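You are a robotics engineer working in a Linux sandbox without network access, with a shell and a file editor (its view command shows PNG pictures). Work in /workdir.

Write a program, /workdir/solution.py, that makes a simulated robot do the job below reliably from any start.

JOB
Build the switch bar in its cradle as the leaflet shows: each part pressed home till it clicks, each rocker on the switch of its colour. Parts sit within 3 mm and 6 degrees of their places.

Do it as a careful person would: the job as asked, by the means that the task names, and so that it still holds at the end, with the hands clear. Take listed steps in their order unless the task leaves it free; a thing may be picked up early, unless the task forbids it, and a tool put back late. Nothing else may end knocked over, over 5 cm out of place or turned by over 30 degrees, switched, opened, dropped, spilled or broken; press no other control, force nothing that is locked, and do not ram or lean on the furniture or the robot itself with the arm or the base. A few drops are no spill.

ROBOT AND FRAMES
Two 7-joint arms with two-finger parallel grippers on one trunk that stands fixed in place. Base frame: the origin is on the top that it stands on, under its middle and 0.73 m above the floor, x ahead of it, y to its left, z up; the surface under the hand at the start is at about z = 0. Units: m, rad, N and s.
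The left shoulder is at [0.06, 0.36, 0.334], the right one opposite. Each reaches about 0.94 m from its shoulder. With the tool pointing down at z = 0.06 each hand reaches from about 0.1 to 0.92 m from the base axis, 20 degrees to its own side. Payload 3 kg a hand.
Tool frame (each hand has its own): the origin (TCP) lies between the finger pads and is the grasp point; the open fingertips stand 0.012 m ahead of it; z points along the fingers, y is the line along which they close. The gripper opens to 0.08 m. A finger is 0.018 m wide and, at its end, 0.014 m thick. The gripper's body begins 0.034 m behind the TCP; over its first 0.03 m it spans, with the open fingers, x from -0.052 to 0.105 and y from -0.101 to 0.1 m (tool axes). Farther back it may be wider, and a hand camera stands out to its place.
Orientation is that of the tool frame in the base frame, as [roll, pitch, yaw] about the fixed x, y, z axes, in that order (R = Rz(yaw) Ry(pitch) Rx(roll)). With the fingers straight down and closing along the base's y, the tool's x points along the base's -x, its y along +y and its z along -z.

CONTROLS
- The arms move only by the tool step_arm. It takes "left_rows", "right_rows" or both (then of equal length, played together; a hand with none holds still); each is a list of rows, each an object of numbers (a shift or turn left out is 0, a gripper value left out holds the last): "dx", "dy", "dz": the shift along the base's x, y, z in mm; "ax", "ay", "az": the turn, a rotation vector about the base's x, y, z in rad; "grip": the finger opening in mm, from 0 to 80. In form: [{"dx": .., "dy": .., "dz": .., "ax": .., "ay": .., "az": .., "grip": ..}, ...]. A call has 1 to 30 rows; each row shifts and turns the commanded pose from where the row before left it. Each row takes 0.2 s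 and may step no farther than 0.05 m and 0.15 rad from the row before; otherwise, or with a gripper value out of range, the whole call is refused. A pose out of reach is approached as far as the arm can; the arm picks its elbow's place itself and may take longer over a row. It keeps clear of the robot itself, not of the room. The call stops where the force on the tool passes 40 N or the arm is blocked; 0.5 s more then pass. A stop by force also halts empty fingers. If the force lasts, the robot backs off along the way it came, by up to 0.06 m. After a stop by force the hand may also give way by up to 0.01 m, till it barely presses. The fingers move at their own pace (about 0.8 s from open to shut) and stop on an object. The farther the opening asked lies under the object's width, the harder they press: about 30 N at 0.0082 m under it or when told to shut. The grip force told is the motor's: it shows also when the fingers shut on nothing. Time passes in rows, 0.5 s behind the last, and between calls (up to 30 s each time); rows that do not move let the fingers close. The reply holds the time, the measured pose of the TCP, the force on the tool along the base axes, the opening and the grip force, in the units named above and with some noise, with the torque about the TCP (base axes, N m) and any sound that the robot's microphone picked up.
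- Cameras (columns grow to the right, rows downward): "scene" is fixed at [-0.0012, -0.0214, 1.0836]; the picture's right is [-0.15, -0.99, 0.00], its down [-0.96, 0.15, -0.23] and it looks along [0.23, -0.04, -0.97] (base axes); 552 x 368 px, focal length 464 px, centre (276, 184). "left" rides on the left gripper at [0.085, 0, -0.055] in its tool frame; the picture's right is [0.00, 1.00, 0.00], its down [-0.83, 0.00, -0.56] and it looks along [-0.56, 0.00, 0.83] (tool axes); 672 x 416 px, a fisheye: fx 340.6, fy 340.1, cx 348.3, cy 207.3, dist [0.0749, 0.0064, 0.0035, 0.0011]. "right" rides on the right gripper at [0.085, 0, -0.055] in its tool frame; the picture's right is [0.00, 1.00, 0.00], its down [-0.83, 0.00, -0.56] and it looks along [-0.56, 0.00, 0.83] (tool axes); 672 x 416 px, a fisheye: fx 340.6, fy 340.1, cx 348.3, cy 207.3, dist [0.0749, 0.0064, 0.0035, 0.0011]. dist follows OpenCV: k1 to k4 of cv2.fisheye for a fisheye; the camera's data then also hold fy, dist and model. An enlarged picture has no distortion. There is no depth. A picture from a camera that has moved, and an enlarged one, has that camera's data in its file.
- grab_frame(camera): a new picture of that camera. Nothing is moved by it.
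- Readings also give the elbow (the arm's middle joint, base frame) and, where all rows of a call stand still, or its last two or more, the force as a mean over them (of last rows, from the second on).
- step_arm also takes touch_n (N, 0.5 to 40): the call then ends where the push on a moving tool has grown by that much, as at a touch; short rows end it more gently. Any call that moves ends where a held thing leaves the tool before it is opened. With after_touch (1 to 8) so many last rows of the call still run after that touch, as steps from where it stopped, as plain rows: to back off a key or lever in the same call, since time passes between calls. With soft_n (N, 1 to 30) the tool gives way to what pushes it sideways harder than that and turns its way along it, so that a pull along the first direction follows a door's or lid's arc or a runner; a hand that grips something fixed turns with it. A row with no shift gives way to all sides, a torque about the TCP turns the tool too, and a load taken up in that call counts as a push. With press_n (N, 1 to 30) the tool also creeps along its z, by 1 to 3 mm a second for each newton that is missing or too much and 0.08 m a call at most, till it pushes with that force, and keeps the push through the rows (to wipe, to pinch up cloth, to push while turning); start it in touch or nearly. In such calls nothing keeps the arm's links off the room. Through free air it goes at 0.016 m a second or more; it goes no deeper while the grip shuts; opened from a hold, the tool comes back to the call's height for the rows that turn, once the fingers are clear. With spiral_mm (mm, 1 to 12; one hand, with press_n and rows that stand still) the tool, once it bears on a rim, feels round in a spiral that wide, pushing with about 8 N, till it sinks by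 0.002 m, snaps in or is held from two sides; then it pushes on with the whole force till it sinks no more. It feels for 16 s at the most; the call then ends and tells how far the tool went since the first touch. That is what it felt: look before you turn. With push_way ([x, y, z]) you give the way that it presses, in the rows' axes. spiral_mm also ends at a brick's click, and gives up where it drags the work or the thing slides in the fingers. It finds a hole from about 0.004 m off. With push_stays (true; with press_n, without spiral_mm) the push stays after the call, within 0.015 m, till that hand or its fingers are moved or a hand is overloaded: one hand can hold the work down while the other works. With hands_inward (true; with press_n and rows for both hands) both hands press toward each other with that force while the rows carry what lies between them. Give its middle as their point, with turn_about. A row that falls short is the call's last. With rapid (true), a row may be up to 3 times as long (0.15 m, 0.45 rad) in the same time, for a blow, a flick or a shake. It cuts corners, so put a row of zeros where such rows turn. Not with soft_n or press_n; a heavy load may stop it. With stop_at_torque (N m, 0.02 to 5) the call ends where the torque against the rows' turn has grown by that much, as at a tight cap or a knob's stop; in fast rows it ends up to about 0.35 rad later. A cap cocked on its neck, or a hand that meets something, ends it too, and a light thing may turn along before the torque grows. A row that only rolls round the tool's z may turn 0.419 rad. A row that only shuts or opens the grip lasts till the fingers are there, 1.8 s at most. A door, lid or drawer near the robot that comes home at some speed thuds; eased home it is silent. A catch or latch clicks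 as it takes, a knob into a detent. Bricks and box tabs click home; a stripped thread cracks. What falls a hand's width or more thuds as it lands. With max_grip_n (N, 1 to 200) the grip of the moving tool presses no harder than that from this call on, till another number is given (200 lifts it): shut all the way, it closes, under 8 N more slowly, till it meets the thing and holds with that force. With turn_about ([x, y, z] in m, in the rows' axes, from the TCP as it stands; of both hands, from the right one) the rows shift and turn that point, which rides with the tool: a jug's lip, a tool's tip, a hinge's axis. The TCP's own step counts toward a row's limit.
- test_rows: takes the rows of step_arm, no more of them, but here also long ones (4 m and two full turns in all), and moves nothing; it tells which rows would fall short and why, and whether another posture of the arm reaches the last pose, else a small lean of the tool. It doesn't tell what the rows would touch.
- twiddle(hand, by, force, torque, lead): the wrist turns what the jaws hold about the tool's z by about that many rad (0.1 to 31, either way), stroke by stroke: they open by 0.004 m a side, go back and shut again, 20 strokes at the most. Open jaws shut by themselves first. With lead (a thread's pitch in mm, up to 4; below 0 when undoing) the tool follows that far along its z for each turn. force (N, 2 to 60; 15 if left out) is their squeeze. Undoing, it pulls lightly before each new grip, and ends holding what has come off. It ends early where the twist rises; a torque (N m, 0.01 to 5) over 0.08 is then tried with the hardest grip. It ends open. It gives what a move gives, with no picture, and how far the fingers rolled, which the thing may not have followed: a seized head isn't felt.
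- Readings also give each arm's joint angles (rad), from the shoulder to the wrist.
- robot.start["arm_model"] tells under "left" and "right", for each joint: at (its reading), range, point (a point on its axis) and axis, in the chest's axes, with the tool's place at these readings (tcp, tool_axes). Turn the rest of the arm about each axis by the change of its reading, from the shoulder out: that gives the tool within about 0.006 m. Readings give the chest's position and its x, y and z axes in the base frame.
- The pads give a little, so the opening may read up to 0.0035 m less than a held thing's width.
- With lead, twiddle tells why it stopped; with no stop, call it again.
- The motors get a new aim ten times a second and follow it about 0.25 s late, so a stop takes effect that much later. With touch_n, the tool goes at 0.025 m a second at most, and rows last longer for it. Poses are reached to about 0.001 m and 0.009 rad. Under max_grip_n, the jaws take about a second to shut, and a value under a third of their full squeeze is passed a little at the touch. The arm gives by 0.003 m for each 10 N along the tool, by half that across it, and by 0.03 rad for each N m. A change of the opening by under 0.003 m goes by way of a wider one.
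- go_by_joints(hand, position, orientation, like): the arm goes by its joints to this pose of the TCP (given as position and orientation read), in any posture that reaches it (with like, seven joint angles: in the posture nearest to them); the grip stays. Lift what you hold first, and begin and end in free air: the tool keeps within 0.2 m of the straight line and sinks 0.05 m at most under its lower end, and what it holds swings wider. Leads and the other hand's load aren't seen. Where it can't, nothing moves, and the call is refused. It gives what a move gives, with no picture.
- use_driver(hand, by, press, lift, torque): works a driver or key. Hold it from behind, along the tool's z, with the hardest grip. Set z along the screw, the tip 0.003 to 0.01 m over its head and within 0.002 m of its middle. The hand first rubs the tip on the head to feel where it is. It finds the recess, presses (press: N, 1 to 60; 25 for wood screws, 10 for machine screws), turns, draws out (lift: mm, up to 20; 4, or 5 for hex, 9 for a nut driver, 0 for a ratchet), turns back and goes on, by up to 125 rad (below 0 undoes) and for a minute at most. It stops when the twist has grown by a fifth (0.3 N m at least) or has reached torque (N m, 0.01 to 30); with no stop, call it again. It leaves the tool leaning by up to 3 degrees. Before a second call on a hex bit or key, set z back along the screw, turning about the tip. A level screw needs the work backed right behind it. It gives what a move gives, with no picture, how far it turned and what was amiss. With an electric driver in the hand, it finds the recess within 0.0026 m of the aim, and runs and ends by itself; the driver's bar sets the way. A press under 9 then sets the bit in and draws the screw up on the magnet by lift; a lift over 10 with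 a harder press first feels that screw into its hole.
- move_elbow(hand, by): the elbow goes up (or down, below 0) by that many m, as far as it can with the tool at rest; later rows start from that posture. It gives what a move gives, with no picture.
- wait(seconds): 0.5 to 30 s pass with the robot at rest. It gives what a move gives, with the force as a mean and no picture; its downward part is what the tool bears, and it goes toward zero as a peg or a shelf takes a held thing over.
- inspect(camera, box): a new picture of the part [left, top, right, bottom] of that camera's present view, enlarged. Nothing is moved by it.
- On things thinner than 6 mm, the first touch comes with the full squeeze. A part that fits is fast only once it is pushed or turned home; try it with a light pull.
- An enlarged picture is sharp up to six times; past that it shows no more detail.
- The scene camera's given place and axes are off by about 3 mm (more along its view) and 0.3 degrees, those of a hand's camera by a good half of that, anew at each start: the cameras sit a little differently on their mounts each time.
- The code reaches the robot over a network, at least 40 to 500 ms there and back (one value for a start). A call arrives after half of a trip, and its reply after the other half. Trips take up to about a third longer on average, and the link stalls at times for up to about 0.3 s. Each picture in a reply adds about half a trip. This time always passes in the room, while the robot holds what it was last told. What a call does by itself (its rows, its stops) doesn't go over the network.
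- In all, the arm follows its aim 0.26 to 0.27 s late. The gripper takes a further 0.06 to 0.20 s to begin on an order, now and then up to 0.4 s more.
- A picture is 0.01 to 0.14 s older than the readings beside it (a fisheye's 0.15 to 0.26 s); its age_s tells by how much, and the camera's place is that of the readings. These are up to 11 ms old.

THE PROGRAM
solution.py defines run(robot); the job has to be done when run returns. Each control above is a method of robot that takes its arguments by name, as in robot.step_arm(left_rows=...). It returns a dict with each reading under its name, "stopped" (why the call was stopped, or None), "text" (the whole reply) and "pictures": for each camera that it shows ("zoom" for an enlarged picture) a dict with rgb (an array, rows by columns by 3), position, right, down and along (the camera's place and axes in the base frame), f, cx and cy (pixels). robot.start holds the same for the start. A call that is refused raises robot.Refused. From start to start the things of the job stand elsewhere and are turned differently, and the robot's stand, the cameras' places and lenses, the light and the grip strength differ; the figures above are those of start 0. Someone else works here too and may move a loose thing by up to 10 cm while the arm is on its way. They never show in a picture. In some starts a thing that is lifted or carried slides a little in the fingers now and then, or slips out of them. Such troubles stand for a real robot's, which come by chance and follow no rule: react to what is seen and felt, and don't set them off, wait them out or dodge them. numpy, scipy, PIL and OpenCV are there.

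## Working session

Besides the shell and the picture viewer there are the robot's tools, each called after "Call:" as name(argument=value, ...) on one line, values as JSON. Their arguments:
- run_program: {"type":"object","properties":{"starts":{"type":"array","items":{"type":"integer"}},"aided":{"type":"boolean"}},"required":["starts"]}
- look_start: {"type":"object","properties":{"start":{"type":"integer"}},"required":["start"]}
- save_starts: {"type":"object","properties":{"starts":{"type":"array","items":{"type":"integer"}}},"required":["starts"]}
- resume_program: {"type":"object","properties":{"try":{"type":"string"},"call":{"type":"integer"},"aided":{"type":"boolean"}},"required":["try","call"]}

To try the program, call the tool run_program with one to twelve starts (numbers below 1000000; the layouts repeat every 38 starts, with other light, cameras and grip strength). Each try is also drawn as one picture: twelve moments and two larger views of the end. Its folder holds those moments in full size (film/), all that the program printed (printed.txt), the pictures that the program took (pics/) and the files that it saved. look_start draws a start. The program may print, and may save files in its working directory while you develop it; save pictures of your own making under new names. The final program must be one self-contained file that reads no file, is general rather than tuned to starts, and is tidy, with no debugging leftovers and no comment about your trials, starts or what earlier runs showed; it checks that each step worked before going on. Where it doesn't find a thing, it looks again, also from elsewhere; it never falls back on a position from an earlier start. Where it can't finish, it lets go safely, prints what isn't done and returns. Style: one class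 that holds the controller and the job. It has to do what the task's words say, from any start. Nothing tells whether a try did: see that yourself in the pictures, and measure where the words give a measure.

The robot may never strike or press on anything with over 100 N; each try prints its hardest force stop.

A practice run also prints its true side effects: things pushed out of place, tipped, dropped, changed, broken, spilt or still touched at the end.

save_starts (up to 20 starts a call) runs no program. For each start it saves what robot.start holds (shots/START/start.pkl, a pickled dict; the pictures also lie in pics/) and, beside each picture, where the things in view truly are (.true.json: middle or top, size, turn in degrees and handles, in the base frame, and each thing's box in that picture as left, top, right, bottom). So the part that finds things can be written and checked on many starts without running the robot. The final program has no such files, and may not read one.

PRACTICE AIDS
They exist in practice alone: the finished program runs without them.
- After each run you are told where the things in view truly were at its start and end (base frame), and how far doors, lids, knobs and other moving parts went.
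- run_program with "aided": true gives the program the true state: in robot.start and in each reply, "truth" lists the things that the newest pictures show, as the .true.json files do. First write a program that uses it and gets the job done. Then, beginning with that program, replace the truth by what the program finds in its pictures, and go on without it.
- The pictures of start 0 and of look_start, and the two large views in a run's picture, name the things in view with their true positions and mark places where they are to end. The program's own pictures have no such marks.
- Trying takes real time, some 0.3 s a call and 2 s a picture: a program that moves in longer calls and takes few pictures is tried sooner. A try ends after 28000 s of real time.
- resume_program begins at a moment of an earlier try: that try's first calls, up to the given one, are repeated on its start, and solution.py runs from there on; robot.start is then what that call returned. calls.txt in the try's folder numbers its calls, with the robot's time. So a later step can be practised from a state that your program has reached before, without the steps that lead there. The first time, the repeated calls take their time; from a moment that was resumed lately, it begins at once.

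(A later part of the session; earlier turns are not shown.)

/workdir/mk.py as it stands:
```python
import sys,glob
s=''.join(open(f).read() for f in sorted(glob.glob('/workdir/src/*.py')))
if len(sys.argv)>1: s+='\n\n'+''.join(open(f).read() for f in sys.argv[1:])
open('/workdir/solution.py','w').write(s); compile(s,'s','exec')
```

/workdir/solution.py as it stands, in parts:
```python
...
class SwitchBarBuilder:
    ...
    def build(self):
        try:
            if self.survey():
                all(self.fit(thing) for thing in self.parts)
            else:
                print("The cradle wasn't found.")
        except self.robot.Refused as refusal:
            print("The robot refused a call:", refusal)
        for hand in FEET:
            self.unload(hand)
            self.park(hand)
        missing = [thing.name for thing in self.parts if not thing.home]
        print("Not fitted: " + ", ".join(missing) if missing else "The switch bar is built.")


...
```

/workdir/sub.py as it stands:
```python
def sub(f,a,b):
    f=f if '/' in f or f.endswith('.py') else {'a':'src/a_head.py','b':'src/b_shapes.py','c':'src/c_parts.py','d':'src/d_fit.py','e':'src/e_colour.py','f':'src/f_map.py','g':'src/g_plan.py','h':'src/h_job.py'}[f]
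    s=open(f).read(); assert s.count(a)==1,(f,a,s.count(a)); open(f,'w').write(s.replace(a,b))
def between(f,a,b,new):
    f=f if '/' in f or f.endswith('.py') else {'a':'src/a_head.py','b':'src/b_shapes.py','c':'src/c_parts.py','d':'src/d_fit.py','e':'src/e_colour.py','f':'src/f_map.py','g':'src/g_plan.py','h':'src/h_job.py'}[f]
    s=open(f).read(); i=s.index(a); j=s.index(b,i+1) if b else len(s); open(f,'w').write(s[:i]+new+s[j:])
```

```bash
cd /workdir && cat src/g_plan.py
```

```text
# ---------------------------------------------------------------- ways and grasps

FEET = {"left": np.array([60.0, 360, 0]), "right": np.array([60.0, -360, 0])}
EASY_TWIST = {"left": -np.pi / 4, "right": np.pi / 4}
MIRROR = {"left": np.diag([1.0, -1, 1, 1]), "right": np.eye(4)}
SHOULDER, UPPER_ARM, FOREARM, HAND = np.array([[60, -360, 334], [82.5, 0, 316], [-82.5, 0, 384], [-88, 0, 207]])
JOINT_LOW = np.array([-2.86, -1.73, -2.86, 0.10, -2.86, -0.58, -3.65])
JOINT_HIGH = np.array([2.86, 1.73, 2.86, 3.04, 2.86, 3.12, 2.08])
POSTS = np.array([[60, -360], [60, 360], [0, 0]])
# How far the hand, the wrist's two joints, the forearm's two ends and the elbow stay from each foot and the mast.
POST_ROOM = np.array([[99, 99, 30], [135, 135, 65], [130, 170, 117], [120, 130, 114], [0, 130, 114], [0, 130, 100]])
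FAR_LIMIT = 640
DOWN = np.diag([-1.0, 1, -1, 1])
MOUNT = frame(85, 0, -55) @ turn(-34.2 * DEG * Y) @ frame(yaw=np.pi / 2)
PITCHES = np.array([0, -8, 8, -16, 16, -26, 26, -31, -36, 36, 45, 50, 55, 60]) * DEG
PITCH_RANGE = -26 * DEG, 45 * DEG
DETOUR = 15


def lattice(body):
    """Points spread through the shape's boxes."""
    points = []
    for low, high in body.boxes:
        spacing = max(5, np.linalg.norm(high - low) / 18)
        points += itertools.product(*(np.linspace(a, b, int((b - a) / spacing) + 2) for a, b in zip(low, high)))
    return np.array(points)


@functools.lru_cache(maxsize=None)
def hand_points(width):
    return lattice(join(gripper(width), solid((26, 105), 28, (-110, -42)), solid(42, 42, (-260, -110))))


HAND_BODY = hand_points(0)[hand_points(0)[:, 2] < -33]


def arm_terms(hand, pose):
    """A tool pose as its distance, bearing and height from the arm's foot, the wrist's twist and the tool's swing."""
    x, y, z = pose[:3, 3] - FEET[hand]
    swing = unit(np.cross(-Z, pose[:3, 2])) * np.arccos(np.clip(-pose[2, 2], -1, 1))
    yaw, bearing = heading(turn(-swing) @ pose @ DOWN), np.arctan2(y, x)
    return np.r_[np.hypot(x, y), bearing, z, wrap(yaw - bearing - EASY_TWIST[hand]), apply(frame(yaw=-yaw), swing)[:2]]


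def arm_pose(hand, terms):
    distance, bearing, z, twist, *swing = terms
    place = FEET[hand] + (distance * np.cos(bearing), distance * np.sin(bearing), z)
    return frame(*place, twist + bearing + EASY_TWIST[hand]) @ turn([*swing, 0]) @ DOWN


def turns(axis, angles):
    return Rotation.from_rotvec(np.outer(angles, axis)).as_matrix()


def postures(pose):
    """The right arm's postures for a tool pose: their joint angles, points on their links, and the elbow's axis."""
    q7 = np.tile(wrap(np.arange(-52, 53) * 0.06 - arm_terms("right", pose)[3]) - EASY_TWIST["right"], 2)
    wrist = pose[:3, :3] @ turns(-Z, q7)
    back = (SHOULDER - pose[:3, 3]) @ wrist + HAND
    upper, lower = np.linalg.norm(UPPER_ARM), np.linalg.norm(FOREARM)
    bend = ((back ** 2).sum(1) - upper ** 2 - lower ** 2) / (2 * upper * lower)
    q4 = np.arccos(bend.clip(-1, 0.999)) + np.arcsin(UPPER_ARM[0] / upper) - np.arcsin(FOREARM[0] / lower)
    x, _, z = (-FOREARM - turns(-Y, q4) @ UPPER_ARM).T
    sine = np.clip(-back[:, 1] / x, -1, 1)
    q5 = np.arctan2(sine, np.sqrt(1 - sine ** 2) * np.repeat([1, -1], len(sine) // 2))
    q6 = wrap(np.arctan2(x * np.cos(q5), z) - np.arctan2(back[:, 0], back[:, 2]) - 1) + 1
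    forearm = wrist @ turns(-Y, q6) @ turns(-Z, q5)
    arm = forearm @ turns(-Y, q4)
    side = np.where(arm[:, 0, 0] * arm[:, 0, 2] + arm[:, 1, 0] * arm[:, 1, 2] < 0, -1, 1) * np.sign(arm[:, 2, 2])
    joints = np.c_[np.arctan2(side * arm[:, 1, 2], side * arm[:, 0, 2]), side * np.arccos(arm[:, 2, 2].clip(-1, 1)),
                   np.arctan2(side * arm[:, 2, 1], -side * arm[:, 2, 0]), q4, q5, q6, q7]
    elbow, joint = SHOULDER + arm @ UPPER_ARM, pose[:3, 3] - wrist @ HAND
    links = np.stack([joint + wrist[..., 0] * HAND[0], joint, joint - 110 * forearm[..., 2],
                      joint - 260 * forearm[..., 2], elbow], 1)
    exact = (np.abs(bend) < 0.999) & (np.abs(back[:, 1]) < np.abs(x))
    return joints[exact], links[exact], arm[exact, :, 1]


def easiest_posture(hand, pose):
    """The best posture for a tool pose. Its strain is 0 with the arm at ease and 10 at about its limits."""
    pose = MIRROR[hand] @ pose @ MIRROR[hand]
    joints, links, axis = postures(pose)
    if not len(joints):
        return Record(strain=1e3, joints=None, elbow=0)
    body = np.linalg.norm(apply(pose, hand_points(60))[:, None, :2] - POSTS, axis=2).min(0) - POST_ROOM[0]
    gap = np.minimum((np.linalg.norm(links[:, :, None, :2] - POSTS, axis=3) - POST_ROOM[1:]).min((1, 2)), body.min())
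    play = np.minimum(joints - JOINT_LOW, JOINT_HIGH - joints)
    excess = np.c_[1 - gap / 50, 1.1 - play / [0.9, 0.4, 0.9, 0.45, 0.9, 0.4, 0.9], (1.8 - joints[:, 3]) / 1.15,
                   (links[:, 0, 0] - FAR_LIMIT) / 80 + 1]
    costs = 10 * (excess.clip(0, 1.2) ** 4).sum(1) + 1.5 * (12 - gap).clip(0) + 8 * axis[:, 2] ** 2
    costs += 1e3 * (play.min(1) < 0) + (links[:, 0, 0] - FAR_LIMIT).clip(0) + 16 * ramp(abs(joints[:, 4]), 1.5, 2.4)
    best = costs.argmin()
    return Record(strain=costs[best], joints=joints[best].tolist(), elbow=links[best, -1, 2])


def strain(hand, pose):
    return easiest_posture(hand, pose).strain


def way(hand, start, goal, points, heights):
    """Poses along an arc round the arm's foot, lifted so that the tool's points stay over the map's surface."""
    a, b = arm_terms(hand, start), arm_terms(hand, goal)
    out, bearing, up, twist, *swing = b - a
    count = max(np.linalg.norm([out, bearing * max(a[0], b[0]), up]) / 15,
                np.linalg.norm([twist + bearing, *swing]) / 0.09)
    poses = [arm_pose(hand, terms) for terms in np.linspace(a, b, int(count) + 2)]
    farthest = np.array([apply(pose, points)[:, 0].max() for pose in poses])
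    excess = (farthest - max(FAR_LIMIT, farthest[0], farthest[-1])).clip(0)
    poses = [frame(-back) @ pose for back, pose in zip(excess, poses)]
    lifts = ndimage.maximum_filter1d([max(0.0, overlap(heights, points, pose)) for pose in poses], 5)
    steps = np.arange(len(poses))
    lifts = (lifts - 12 * np.abs(steps - steps[:, None])).max(1)
    return [frame(z=lift) @ pose for lift, pose in zip(lifts, poses)]


def backed_off(pose):
    """The pose moved away from the nearest of the arms' feet and the mast, to where the hand has room to turn."""
    away = min(pose[:2, 3] - POSTS, key=np.linalg.norm)
    return frame(*unit(unit(away) + (0.7, 0)) * max(0, 270 - np.linalg.norm(away))) @ pose


def thinned(poses):
    return [poses[round(i)] for i in np.linspace(0, len(poses) - 1, min(len(poses), 20))]


def upright(pose):
    return pose[2, 2] > np.cos(3.5 * DEG)


def levelled(thing, pose, floor):
    """The thing standing exactly upright at this height, where it is."""
    return frame(*apply(pose, thing.middle)[:2], floor, heading(pose))


def twins(thing, pose, steps=2):
    """The poses at which the thing looks the same; a round one is turned in so many steps."""
    count = round(2 * np.pi / thing.period) if thing.period else steps
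    return [pose @ frame(yaw=2 * np.pi * i / count) for i in range(count)]


def resting_lies(thing):
    """The ways that the thing can lie on the table or the rest."""
    if thing.long:
        return [frame(), frame(z=REST_HEIGHT)]
    tilts = map(turn, (0 * X, X * np.pi / 2, Y * np.pi / 2, X * np.pi))
    return [frame(z=-apply(tilt, thing.corners)[:, 2].min()) @ tilt for tilt in tilts]


def pinches(thing):
    """Where the fingers can take the thing: the point between them, the axis that they close along, the width there,
    and whether it can go into the bar so held."""
    middle, (length, width, height) = thing.handling.grip * Z, thing.size
    if thing.kind == "grid":
        return [(middle, X, 3.6, True)]
    found = [(middle, Y, width, True)]
    if thing.period and thing.kind != "plate":
        found += [(middle + s * 0.38 * length * X, Y, width, False) for s in (-1, 1)]
    if thing.period and not thing.long:
        found += [(middle + s * 0.35 * width * Y, X, length, False) for s in ((0, -1, 1) if width > 20 else (0,))]
        found += [(thing.middle + x * X, Z, height, False) for x in ((0, -24, 24) if thing.kind == "strip" else (0,))]
    if thing.kind == "box":
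        found += [(np.array([x, y, 21]), Y, 3, False) for x in (-50, 0, 50) for y in (-26.5, 26.5)]
    return found


def stances(thing, pose, pinch, axis):
    """The poses that the thing may have between the shut fingers, and how far they have to turn it to get there."""
    if thing.period == 0 and abs(pose[2, 2]) < 0.97:
        return [(pose @ frame(yaw=np.arctan2(pose[2, 1], pose[2, 0]) - np.pi * (pose[2, 0] < 0)), 0)]
    if thing.period == 0:
        return [(pose @ frame(yaw=spin * DEG), 0) for spin in range(0, 180, 15)]
    closing, middle = pose[:3, :3] @ axis, apply(pose, pinch)
    slant, across = np.arcsin(np.clip(closing[2], -1, 1)), unit(np.cross(Z, closing))
    if abs(slant) > 0.7:
        return []
    pose, corners = turn(across * slant, middle) @ pose, apply(pose, thing.corners)
    most = 0 if thing.long else np.arctan(0.6 * np.ptp(corners @ across) / np.ptp(corners @ closing))
    skews = [skew for skew in np.array([0, -15, 15, -30, 30]) * DEG if abs(skew) <= most]
    return [(turn(Z * skew, middle) @ pose, np.hypot(skew, slant)) for skew in skews]


def grasps(thing, pose):
    """The ways to take the thing where it lies. A fitting grasp is one that can also put it into the bar. The roll is
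    how the hand has to turn it so that it ends nearer to upright when it is set down."""
    leans = [(0, 0)] + [(s * a * DEG, -s * b) for s in (-1, 1) for a, b in ((7, 0), (9, 7)) if thing.kind == "plate"]
    rooms = (3,) if thing.kind == "grid" else (6, 3)
    for pinch, axis, width, fitting in pinches(thing):
        for (lying, skew), side in itertools.product(stances(thing, pose, pinch, axis), (-1, 1)):
            closing, middle = side * lying[:3, :3] @ axis, apply(lying, pinch)
            level = frame(*middle, np.arctan2(-closing[0], closing[1]))
            tipped = np.pi / 2 if axis is Z else np.arctan2(lying[:3, 2] @ level[:3, 0], lying[2, 2])
            floor = apply(pose, thing.corners)[:, 2].min() + 1.4
            if abs(tipped) < 0.6:
                floor = max(floor - 0.8, middle[2] - pinch[2] + thing.handling.tips)
            pitches = [np.clip(tipped, *PITCH_RANGE)] if thing.long else PITCHES
            span = width / np.cos(skew) + 18 * np.tan(abs(skew))
            for pitch, (lean, aside), room in itertools.product(pitches, leans, rooms):
                dip = 12.3 * np.cos(pitch) + 9 * abs(np.sin(pitch))
                tool = level @ frame(z=max(0, floor + dip - middle[2])) @ turn(X * lean) @ turn(Y * pitch) @ DOWN
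                lift = max(0, 2 - apply(tool, HAND_BODY)[:, 2].min())
                if lift > 1 + thing.handling.grip - thing.handling.tips:
                    continue
                tool = frame(z=lift) @ tool
                roll = None if axis is Z else righting_roll(tipped, pitch)
                direct = fitting and upright(pose) and skew < 4 * DEG and abs(pitch - tipped) < 20 * DEG
                cost = ((pitch - tipped * (abs(tipped) < 0.6)) / DEG / 16) ** 2 * (1 if upright(pose) else 0.2)
                cost += (abs(lean) + abs(skew)) / DEG / 5 + abs(aside) / 5 + (6 - room + lift) / 2 + 5 * any(pinch[:2])
                cost += 0 if direct else DETOUR if roll is not None else 3 * DETOUR
                yield Record(pose=lying, level=level, tool=frame(*level[:3, 1] * aside) @ tool, pitch=pitch,
                             grip=inverse(tool) @ lying, opening=round(min(80, span + 2 * (room + abs(aside)))),
                             width=width, roll=roll or 0.0, fitting=direct, cost=cost)


def righting_roll(tipped, pitch):
    """The roll that brings a tipped thing upright, or an overturned one onto its side; None if it is too far."""
    for end in [0] if abs(tipped) < 2.1 else [np.pi / 2, -np.pi / 2]:
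        wanted = wrap(end - tipped)
        roll = np.clip(pitch + wanted, min(pitch, PITCH_RANGE[0]), max(pitch, PITCH_RANGE[1])) - pitch
        if abs(wanted - roll) < 0.38:
            return roll
    return None


def vantage_points(hand, point, headroom):
    """Tool poses that show a point from four sides, as far as the arm has room, and how awkward they are."""
    options, chosen, total = [], [], 0
    for yaw, pitch in itertools.product(np.arange(12) * 30 * DEG, np.array([-10, 10, 30, 50]) * DEG):
        tool = frame(*point, yaw) @ turn(Y * pitch) @ frame(z=100) @ DOWN
        lift = max(0, overlap(headroom, hand_points(80), tool))
        tool = frame(z=lift) @ tool
        options.append((strain(hand, tool) + lift / 15 + 3 * pitch, tool, unit(apply(tool, MOUNT[:3, 3]) - point)))
    for _ in range(4):
        costs = [cost + sum(25 * ramp(sight @ other[2], 0.4, 1) ** 2 for other in chosen) for cost, _, sight in options]
        chosen, total = chosen + [options[np.argmin(costs)]], total + min(costs)
    return total, sorted((tool for _, tool, _ in chosen), key=lambda tool: arm_terms(hand, tool)[3])


def crowding(maps, width, tool):
    """How near the hand comes to other things: 0 well clear, 10 at a touch."""
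    return sum(weight * np.clip(overlap(heights, hand_points(width), tool), 0, most)
               for heights, weight, most in zip(maps, (6, 1, 0.3), (30, 4, 4)))


def repetition(failed, hand, tool):
    """How much a grasp is like one that has failed: in its place and the way it closes, or all over."""
    near = np.linalg.norm((tool - failed.tool)[:2, 3]) < 25
    alike = hand == failed.hand and np.linalg.norm(rotation_between(tool, failed.tool)) < 0.2
    return near * (8 * (abs(tool[:3, 1] @ failed.tool[:3, 1]) > 0.95) + 12 * alike)


def clearing(thing, grasp, hand, maps):
    """A pose on open table to set the thing down at and take it well from, rolled toward upright."""
    held = turn(Y * grasp.roll) @ inverse(grasp.level) @ grasp.pose
    fingers = apply(held @ inverse(grasp.grip), hand_points(grasp.opening))
    sink = min(apply(held, thing.corners)[:, 2].min(), fingers[:, 2].min() - 1.2)
    held = frame(*-apply(held, thing.middle)[:2], -sink) @ held
    room, places = ndimage.distance_transform_edt(maps[0] == 0), []
    wanted = np.linalg.norm(thing.size) / 2 + (45 if upright(held) else 90)
    for x, y in itertools.product(range(170, 471, 30), range(-330, 301, 30)):
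        cost = max(0, wanted - heights_under(room, np.array([x, y]))) / 2
        places.append((cost + np.hypot(x - grasp.pose[0, 3], y - grasp.pose[1, 3]) / 80, x, y))
    next_grasps = [other for other in grasps(thing, frame()) if other.cost == 0][:2]
    best = np.inf, None
    for (cost, x, y), yaw in itertools.product(sorted(places)[:40], np.arange(12) * np.pi / 6):
        if cost + 1 > best[0]:
            break
        goal = frame(x, y, 0, yaw) @ held
        tool, flat = goal @ inverse(grasp.grip), frame(x, y, 0, heading(goal))
        cost += strain(hand, tool) + crowding(maps, grasp.opening, tool)
        cost += 5 * max(0, overlap(maps[2], lattice(thing.body), goal))
        if cost < best[0]:
            cost += min(crowding(maps, other.opening, flat @ other.tool) + strain(side, flat @ other.tool)
                        for other in next_grasps for side in FEET)
        best = min(best, (cost, goal), key=lambda choice: choice[0])
    return best[1]
```

```bash
cd /workdir && cat src/e_colour.py
```

```text
# ---------------------------------------------------------------- finding parts by colour and outline

WOOD = np.array([0.45, -0.41])


def chroma(view):
    return np.dstack([view.log[..., 0] - view.log[..., 1], view.log[..., 2] - view.log[..., 1]])


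def colour_cast(views):
    """How far the table's colour in these pictures lies from that of wood in white light."""
    tints = np.vstack([chroma(view)[::4, ::4].reshape(-1, 2) for view in views])
    return np.median(tints[np.linalg.norm(tints - WOOD, axis=1) < 0.28], axis=0) - WOOD


def colour_maps(view, cast):
    """For each colour, how likely each pixel has it; also each pixel's brightness against the table round it."""
    a, b = cv2.GaussianBlur(chroma(view) - cast.astype(np.float32), (0, 0), 0.8).transpose(2, 0, 1)
    redness, warmth, light = a + 1.15 * b, a - b, view.log.mean(-1)
    wood = ramp(np.abs(redness), 0.3, 0.2) * ramp(warmth, 0.36, 0.52)
    span = 22 * view.focal / view.camera[2, 3]

    def table(values):
        small = cv2.resize(np.dstack([values * wood, wood + 1e-6]), None, fx=1 / 8, fy=1 / 8,
                           interpolation=cv2.INTER_AREA)
        near = cv2.GaussianBlur(small, (0, 0), span / 8) + 0.01 * small.mean((0, 1))
        return cv2.resize(near[..., 0] / near[..., 1], values.shape[::-1])

    glow = np.exp(view.log[..., 0]) - np.exp(view.log[..., 2] - cast[1] + cast[0]).astype(np.float32)
    orange = np.maximum(ramp(glow / table(glow), 1.3, 1.7), ramp(warmth - table(warmth), 0.45, 0.75))
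    orange *= ramp(redness, 0.45, 0.25) * ramp(a, 0.45, 0.6)
    tone = light - table(light)
    bare = ramp(np.abs(redness), 0.3, 0.2) * ramp(warmth, 0.3, 0.46) * ramp(tone, -0.75, -0.55)
    return dict(wood=wood * (1 - orange), bare=bare * (1 - orange), tone=tone, orange=orange,
                red=ramp(redness, 0.25, 0.45) * ramp(a, 0.25, 0.4), blue=ramp(warmth, -0.15, -0.35),
                green=ramp(a + 0.5 * b, -0.06, -0.16) * ramp(b, 0.25, 0.1), warm=ramp(warmth, 0.4, 0.7),
                plain=ramp(warmth, 0.55, 0.38) * ramp(warmth, -0.3, -0.15))


def silhouette(view, body, pose, size=None, origin=0, scale=1.0):
    mask = np.zeros(size or view.rgb.shape[:2], np.uint8)
    for hull in body.hulls:
        pixels = ((project(view, apply(pose, hull)) + 0.5) * scale - 0.5 - origin).clip(-2e4, 2e4)
        cv2.fillConvexPoly(mask, cv2.convexHull(np.rint(pixels * 16).astype(np.int32)), 1, shift=4)
    return mask


def sample(view, image, points):
    pixels = project(view, points).astype(np.float32).reshape(1, -1, 2)
    return cv2.remap(image.astype(np.float32), pixels, None, cv2.INTER_LINEAR, borderMode=cv2.BORDER_REPLICATE)[0]


def grown(mask, pixels):
    return cv2.dilate(mask, cv2.getStructuringElement(cv2.MORPH_ELLIPSE, (2 * max(1, round(pixels)) + 1,) * 2))


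def unhidden(view):
    """The pixels that the fingers don't cover."""
    return 1 - silhouette(view, shape(hulls=gripper(view.width, 1.5).hulls[:8]), view.tool)


def without(view, thing, others):
    """The view with the other things left out, but for where they show the thing's colour and aren't of it."""
    free, margin = view.free.copy(), 2.5 * view.focal / view.camera[2, 3]
    alike = [other for other in others if other.colour == thing.colour]
    for group, where in ((alike, True), (others, view.maps[thing.colour] < 0.5)):
        cover = functools.reduce(np.maximum, (silhouette(view, other.body, other.pose) for other in group), 0 * free)
        free[(grown(cover, margin) > 0) & where] = 0
    return Record(**{**vars(view), "free": free})


def overlays(view, thing, turned, aim, grain, half):
    """Lays the thing's silhouette in each of the turned poses over the picture, out to half grains from the aim.

    Gives maps of how well it covers a patch of its colour, and the picture's pixel and step at their middle.
    """
    scale = np.linalg.norm(aim - view.camera[:3, 3]) / view.focal / grain
    own = np.where(view.free, view.maps[thing.colour], 0.4).astype(np.float32)
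    own = cv2.resize(own, None, fx=scale, fy=scale, interpolation=cv2.INTER_AREA)
    pad, middle = int(0.58 * np.linalg.norm(thing.size) / grain + 5), project(view, aim)
    cell = (middle + 0.5) * scale - 0.5
    patch = cv2.warpAffine(own, np.float32(np.c_[np.eye(2), half + pad - cell]), (2 * (half + pad) + 1,) * 2,
                           borderValue=0.4)

    def overlay(pose):
        mask = silhouette(view, thing.body, centred(thing, pose, aim), (2 * pad + 1,) * 2, cell - pad, scale)
        ring = grown(mask, 2.5) - mask
        return cv2.matchTemplate(patch, np.float32(mask / max(mask.sum(), 1) - ring / max(ring.sum(), 1)), cv2.TM_CCORR)

    return map(overlay, turned), middle, 1 / scale


def centred(thing, pose, point):
    return frame(*(point - apply(pose, thing.middle))) @ pose


def outline_matches(view, thing, lies, near=None, radius=None):
    """Poses at which the thing's silhouette covers a patch of its colour, near a place or anywhere in the view."""
    reach, height = np.linalg.norm(thing.size) / 2, apply(lies[0], thing.middle)[2]
    if near is None:
        aim, grain = on_level(view, np.array(view.rgb.shape[1::-1]) / 2, height), max(2.0, reach / 28)
        radius = max(view.rgb.shape) / 2 * np.linalg.norm(aim - view.camera[:3, 3]) / view.focal
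    else:
        aim, grain = np.r_[near[:2], height], max(0.9, reach / 45)
    step, half = 2 * np.pi / (36 if reach > 30 else 16) / (1 if near is None else 2), int(radius / grain) + 1
    period = np.clip(thing.period - 0.01, 0.01, 3.13)
    turned = [frame(yaw=yaw) @ lie for lie in lies
              for yaw in np.arange(0, period if abs(lie[2, 2]) > 0.99 else 6.27, step)]
    scores, middle, pixel_step = overlays(view, thing, turned, aim, grain, half)
    scores, found = np.array(list(scores)), []
    best = scores.max(0)
    for row, column in np.argwhere((best == ndimage.maximum_filter(best, 15)) & (best > 0.2)):
        point = on_level(view, middle + np.array([column - half, row - half]) * pixel_step, height)
        found.append((best[row, column], centred(thing, turned[scores[:, row, column].argmax()], point)))
    return sorted(found, key=lambda match: -match[0])


def marks_seen(view, thing, pose):
    """How well the thing's dots, screws or holes show where they belong; a half for those out of sight."""
    if not thing.marks:
        return 1.0
    points = np.array([point for point, _ in thing.marks], float)
    world, eye = apply(pose, points), view.camera[:3, 3]
    face = np.median(sample(view, view.maps["tone"], apply(pose, circle(8) * 7 + points.mean(0))))
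    maps = dict(view.maps, dark=ramp(face - view.maps["tone"], 0.1, 0.45), other=1 - view.maps[thing.colour])
    shown = [sample(view, maps[colour], point)[0] for point, (_, colour) in zip(world, thing.marks)]
    pixels = project(view, world)
    unseen = (hidden(points + 0.5 * Z, apply(inverse(pose), eye), thing.body.boxes) | (pixels < 0).any(1)
              | (pixels >= view.rgb.shape[1::-1]).any(1) | (sample(view, view.free, world) < 0.5))
    return np.where(unseen, 0.5, shown).mean()


def likeness(view, thing, pose, agreement):
    """How surely the picture shows this thing at this pose, from 0 to 1."""
    per_mm = view.focal / np.linalg.norm(pose[:3, 3] - view.camera[:3, 3])
    mask, free = silhouette(view, thing.body, pose), view.free
    inside, ring = (mask & free) > 0, ((grown(mask, 4 * per_mm) - grown(mask, per_mm)) & free) > 0
    corners = project(view, apply(pose, np.vstack(thing.body.hulls)))
    whole = ((corners > 0) & (corners < view.rgb.shape[1::-1])).all(1).mean() * inside.sum() / max(mask.sum(), 1)
    if inside.sum() < 20 or ring.sum() < 20:
        return 0.0
    own = view.maps[thing.colour]
    filled = 0.6 if thing.kind == "strip" else 0.8
    score = ramp(own[inside].mean() - 0.6 * own[ring].mean(), 0.1, filled) * (0.15 + 0.85 * agreement)
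    score *= (0.6 + 0.4 * whole) * (0.4 + 0.6 * marks_seen(view, thing, pose))
    score *= 0.3 + 0.7 * ramp(view.maps["wood"][ring].mean(), 0, 0.5)
    if thing.tone is not None:
        tone = np.percentile(view.maps["tone"][inside], 70)
        score *= 0.2 + 0.8 * np.exp(-0.5 * ((tone - thing.tone) / 0.42) ** 2)
    return score


def settle(view, thing, pose, others=()):
    """Brings a rough pose onto the picture's edges. Gives the likeness and the pose."""
    reach, middle = np.linalg.norm(thing.size) / 2, apply(pose, thing.middle)
    round_now = thing.period == 0 and abs(pose[2, 2]) > 0.99
    yaws = [0] if round_now else np.arange(-4, 5) * min(3 * DEG, 1.3 / reach)
    _, pose = search(view, thing.body, pose, (X, Y), 3 + reach / 25, [turn(Z * a, middle) @ pose for a in yaws], others)
    pose, agreement = refine([view], thing.body, pose, [3, 3, 0, 0, 0, 0 if round_now else 0.1], others)
    if thing.period > np.pi:
        pose = max(pose, pose @ frame(yaw=np.pi), key=lambda p: marks_seen(view, thing, p))
    return likeness(view, thing, pose, agreement), pose


def sighting(view, thing, lies, near, radius):
    """The likeness and pose of the thing's best match in the view near a place."""
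    rough = [match for lie in lies for match in outline_matches(view, thing, [lie], near, radius)[:1]]
    rough = [pose for score, pose in rough if score > max(match[0] for match in rough) - 0.2]
    return max([settle(view, thing, pose) for pose in rough] + [(0.0, None)], key=lambda match: match[0])


def sightings(views, thing, lies, most):
    """The likeliest places of the thing anywhere in the views, best first, as likeness and pose."""
    rough = [(score, pose, view) for view in views for score, pose in outline_matches(view, thing, lies)]
    rough.sort(key=lambda match: -match[0])
    found = [sighting(view, thing, lies, apply(pose, thing.middle), 9) for _, pose, view in rough[:most]]
    return sorted((match for match in found if match[0] > 0), key=lambda match: -match[0])


def attitudes(thing):
    """Turns that come near to every way that the thing may lie after a fall."""
    if thing.long:
        tilts = [turn(Y * pitch * DEG) @ turn(X * roll * DEG)
                 for pitch in (0, -8, 8) for roll in (0, -15, 15, -30, 30)]
        return [frame(yaw=yaw * DEG) @ tilt for tilt in tilts for yaw in range(0, 180, 5)]
    tilts = [turn(X * tilt * np.pi / 8) @ frame(yaw=spin * DEG) for tilt in range(9)
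             for spin in range(0, 180 if thing.period and tilt % 8 else 1, 30)]
    return [frame(yaw=yaw * DEG) @ tilt for tilt in tilts for yaw in range(0, 360, 12 if thing.kind == "strip" else 18)]


def rough_poses(views, thing, near):
    """For each attitude the place round a point at which the thing's silhouette suits all the views; best first."""
    turned, grain = attitudes(thing), 2.2 if thing.long else 1.2
    steps = np.arange(-11, 12) * 1.7 * grain
    points = np.array(list(itertools.product(near[0] + steps, near[1] + steps, np.arange(4, 66, 2.0))))
    scores, half = np.zeros((len(turned), len(points)), np.float32), 40
    for view in views:
        maps, middle, pixel_step = overlays(view, thing, turned, np.r_[near[:2], 18], grain, half)
        columns, rows = (np.rint((project(view, points) - middle) / pixel_step).astype(int) + half).clip(0, 2 * half).T
        for score, overlay in zip(scores, maps):
            score += overlay[rows, columns] / len(views)
    found = []
    for score, pose in zip(scores, turned):
        gap = points[:, 2] + apply(centred(thing, pose, 0 * Z), thing.corners)[:, 2].min()
        score -= np.where(gap < -1.5, 1, gap / 500)
        found.append((score.max(), centred(thing, pose, points[score.argmax()])))
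    return sorted(found, key=lambda match: -match[0])


def apart(thing, pose, other):
    """How far two poses lie from each other, at the corners of the thing's outline."""
    corners = solid(*thing.size / 2).hulls[0] + thing.middle
    return min(np.linalg.norm(apply(twin, corners) - apply(other, corners), axis=1).max()
               for twin in twins(thing, pose, 24))


def rested(thing, pose):
    """The pose with the thing tipped onto the nearest of the faces that it can rest on."""
    faces = ConvexHull(thing.corners - thing.middle).equations
    normals, depths = faces[:, :3], faces[:, 3]
    steady = normals[(depths - normals * depths[:, None] @ normals.T).max(1) < 0.05] @ pose[:3, :3].T
    down = steady[steady[:, 2].argmin()]
    return turn(unit(np.cross(Z, down)) * np.arccos(min(-down[2], 1)), apply(pose, thing.middle)) @ pose


def locate(views, thing, near, others):
    """How surely the views show the thing near a point, and its pose there, however it lies."""
    support, points = grown(height_map(others), 3), np.vstack([thing.corners, lattice(thing.body)])

    def fits_from(pose, reaches):
        for tilt in (0.2, 0):
            pose, agreement = refine(views, thing.body, pose, [3, 3, 3, tilt, tilt, 0.2], others, reaches)
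            shown = sum(edge_points(view, thing.body, pose, others).weight.sum() for view in views)
            score = np.mean([likeness(view, thing, pose, agreement) for view in views])
            unrest = max(-apply(pose, points)[:, 2].min(), -overlap(support, points, pose))
            yield Record(pose=pose, score=score, merit=score * shown ** 0.2 * (1.3 - tilt - ramp(unrest, 1.5, 5)))
            pose, reaches = rested(thing, pose), reaches[-4:]

    starts = []
    for _, pose in rough_poses(views, thing, near)[:200]:
        if len(starts) < 14 and all(apart(thing, pose, other) > 9 for other in starts):
            starts.append(pose)
    fits = [fit for pose in starts for fit in fits_from(pose, (4, 3, 2, 1.2, 0.7, 0.4))]
    flips = [np.pi * Z] if thing.long else [0 * X, np.pi * X] + [a * np.pi / 2 for a in (X, -X, Y, -Y)]
    for _ in range(2):
        best = max(fits, key=lambda fit: fit.merit).pose
        starts = [best @ turn(flip, thing.middle) for flip in flips]
        starts += [centred(thing, frame(yaw=heading(best)), apply(best, thing.middle))]
        fits += [fit for pose in starts for fit in fits_from(pose, (2.5, 1.5, 0.8, 0.4))]
    best = max(fits, key=lambda fit: fit.merit)
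    return best.score, best.pose
```

```bash
cd /workdir && python - <<'E'
from sub import *
sub('h','''                print("The cradle wasn't found.")
        except self.robot.Refused as refusal:
            print("The robot refused a call:", refusal)
''','''                print("The pictures don't show for sure where the cradle is.")
        except (self.robot.Refused, ValueError, cv2.error) as trouble:
            print("The job was broken off:", trouble)
''')
E
python mk.py; awk 'length>120' solution.py; wc solution.py; python -m pyflakes solution.py 2>&1 | head; python - <<'E'
import ast,re,collections
s=open('/workdir/solution.py').read(); t=ast.parse(s)
names=[n.name for n in ast.walk(t) if isinstance(n,(ast.FunctionDef,ast.ClassDef))]
for n in t.body:
    if isinstance(n,ast.Assign):
        names+=[x.id for tg in n.targets for x in ast.walk(tg) if isinstance(x,ast.Name)]
print([n for n in names if len(re.findall(r'\b'+n+r'\b',s))<2])
print(re.findall(r'open\(|pickle|truth|import \w+',s))
E
cp solution.py sol_060.py
```

```text
 1656 10934 87092 solution.py
python3.13: No module named pyflakes
['__init__']
['import contextlib', 'import functools', 'import itertools', 'import re', 'import SimpleNamespace', 'import cv2', 'import numpy', 'import ndimage', 'import least_squares', 'import ConvexHull', 'import Rotation']
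```

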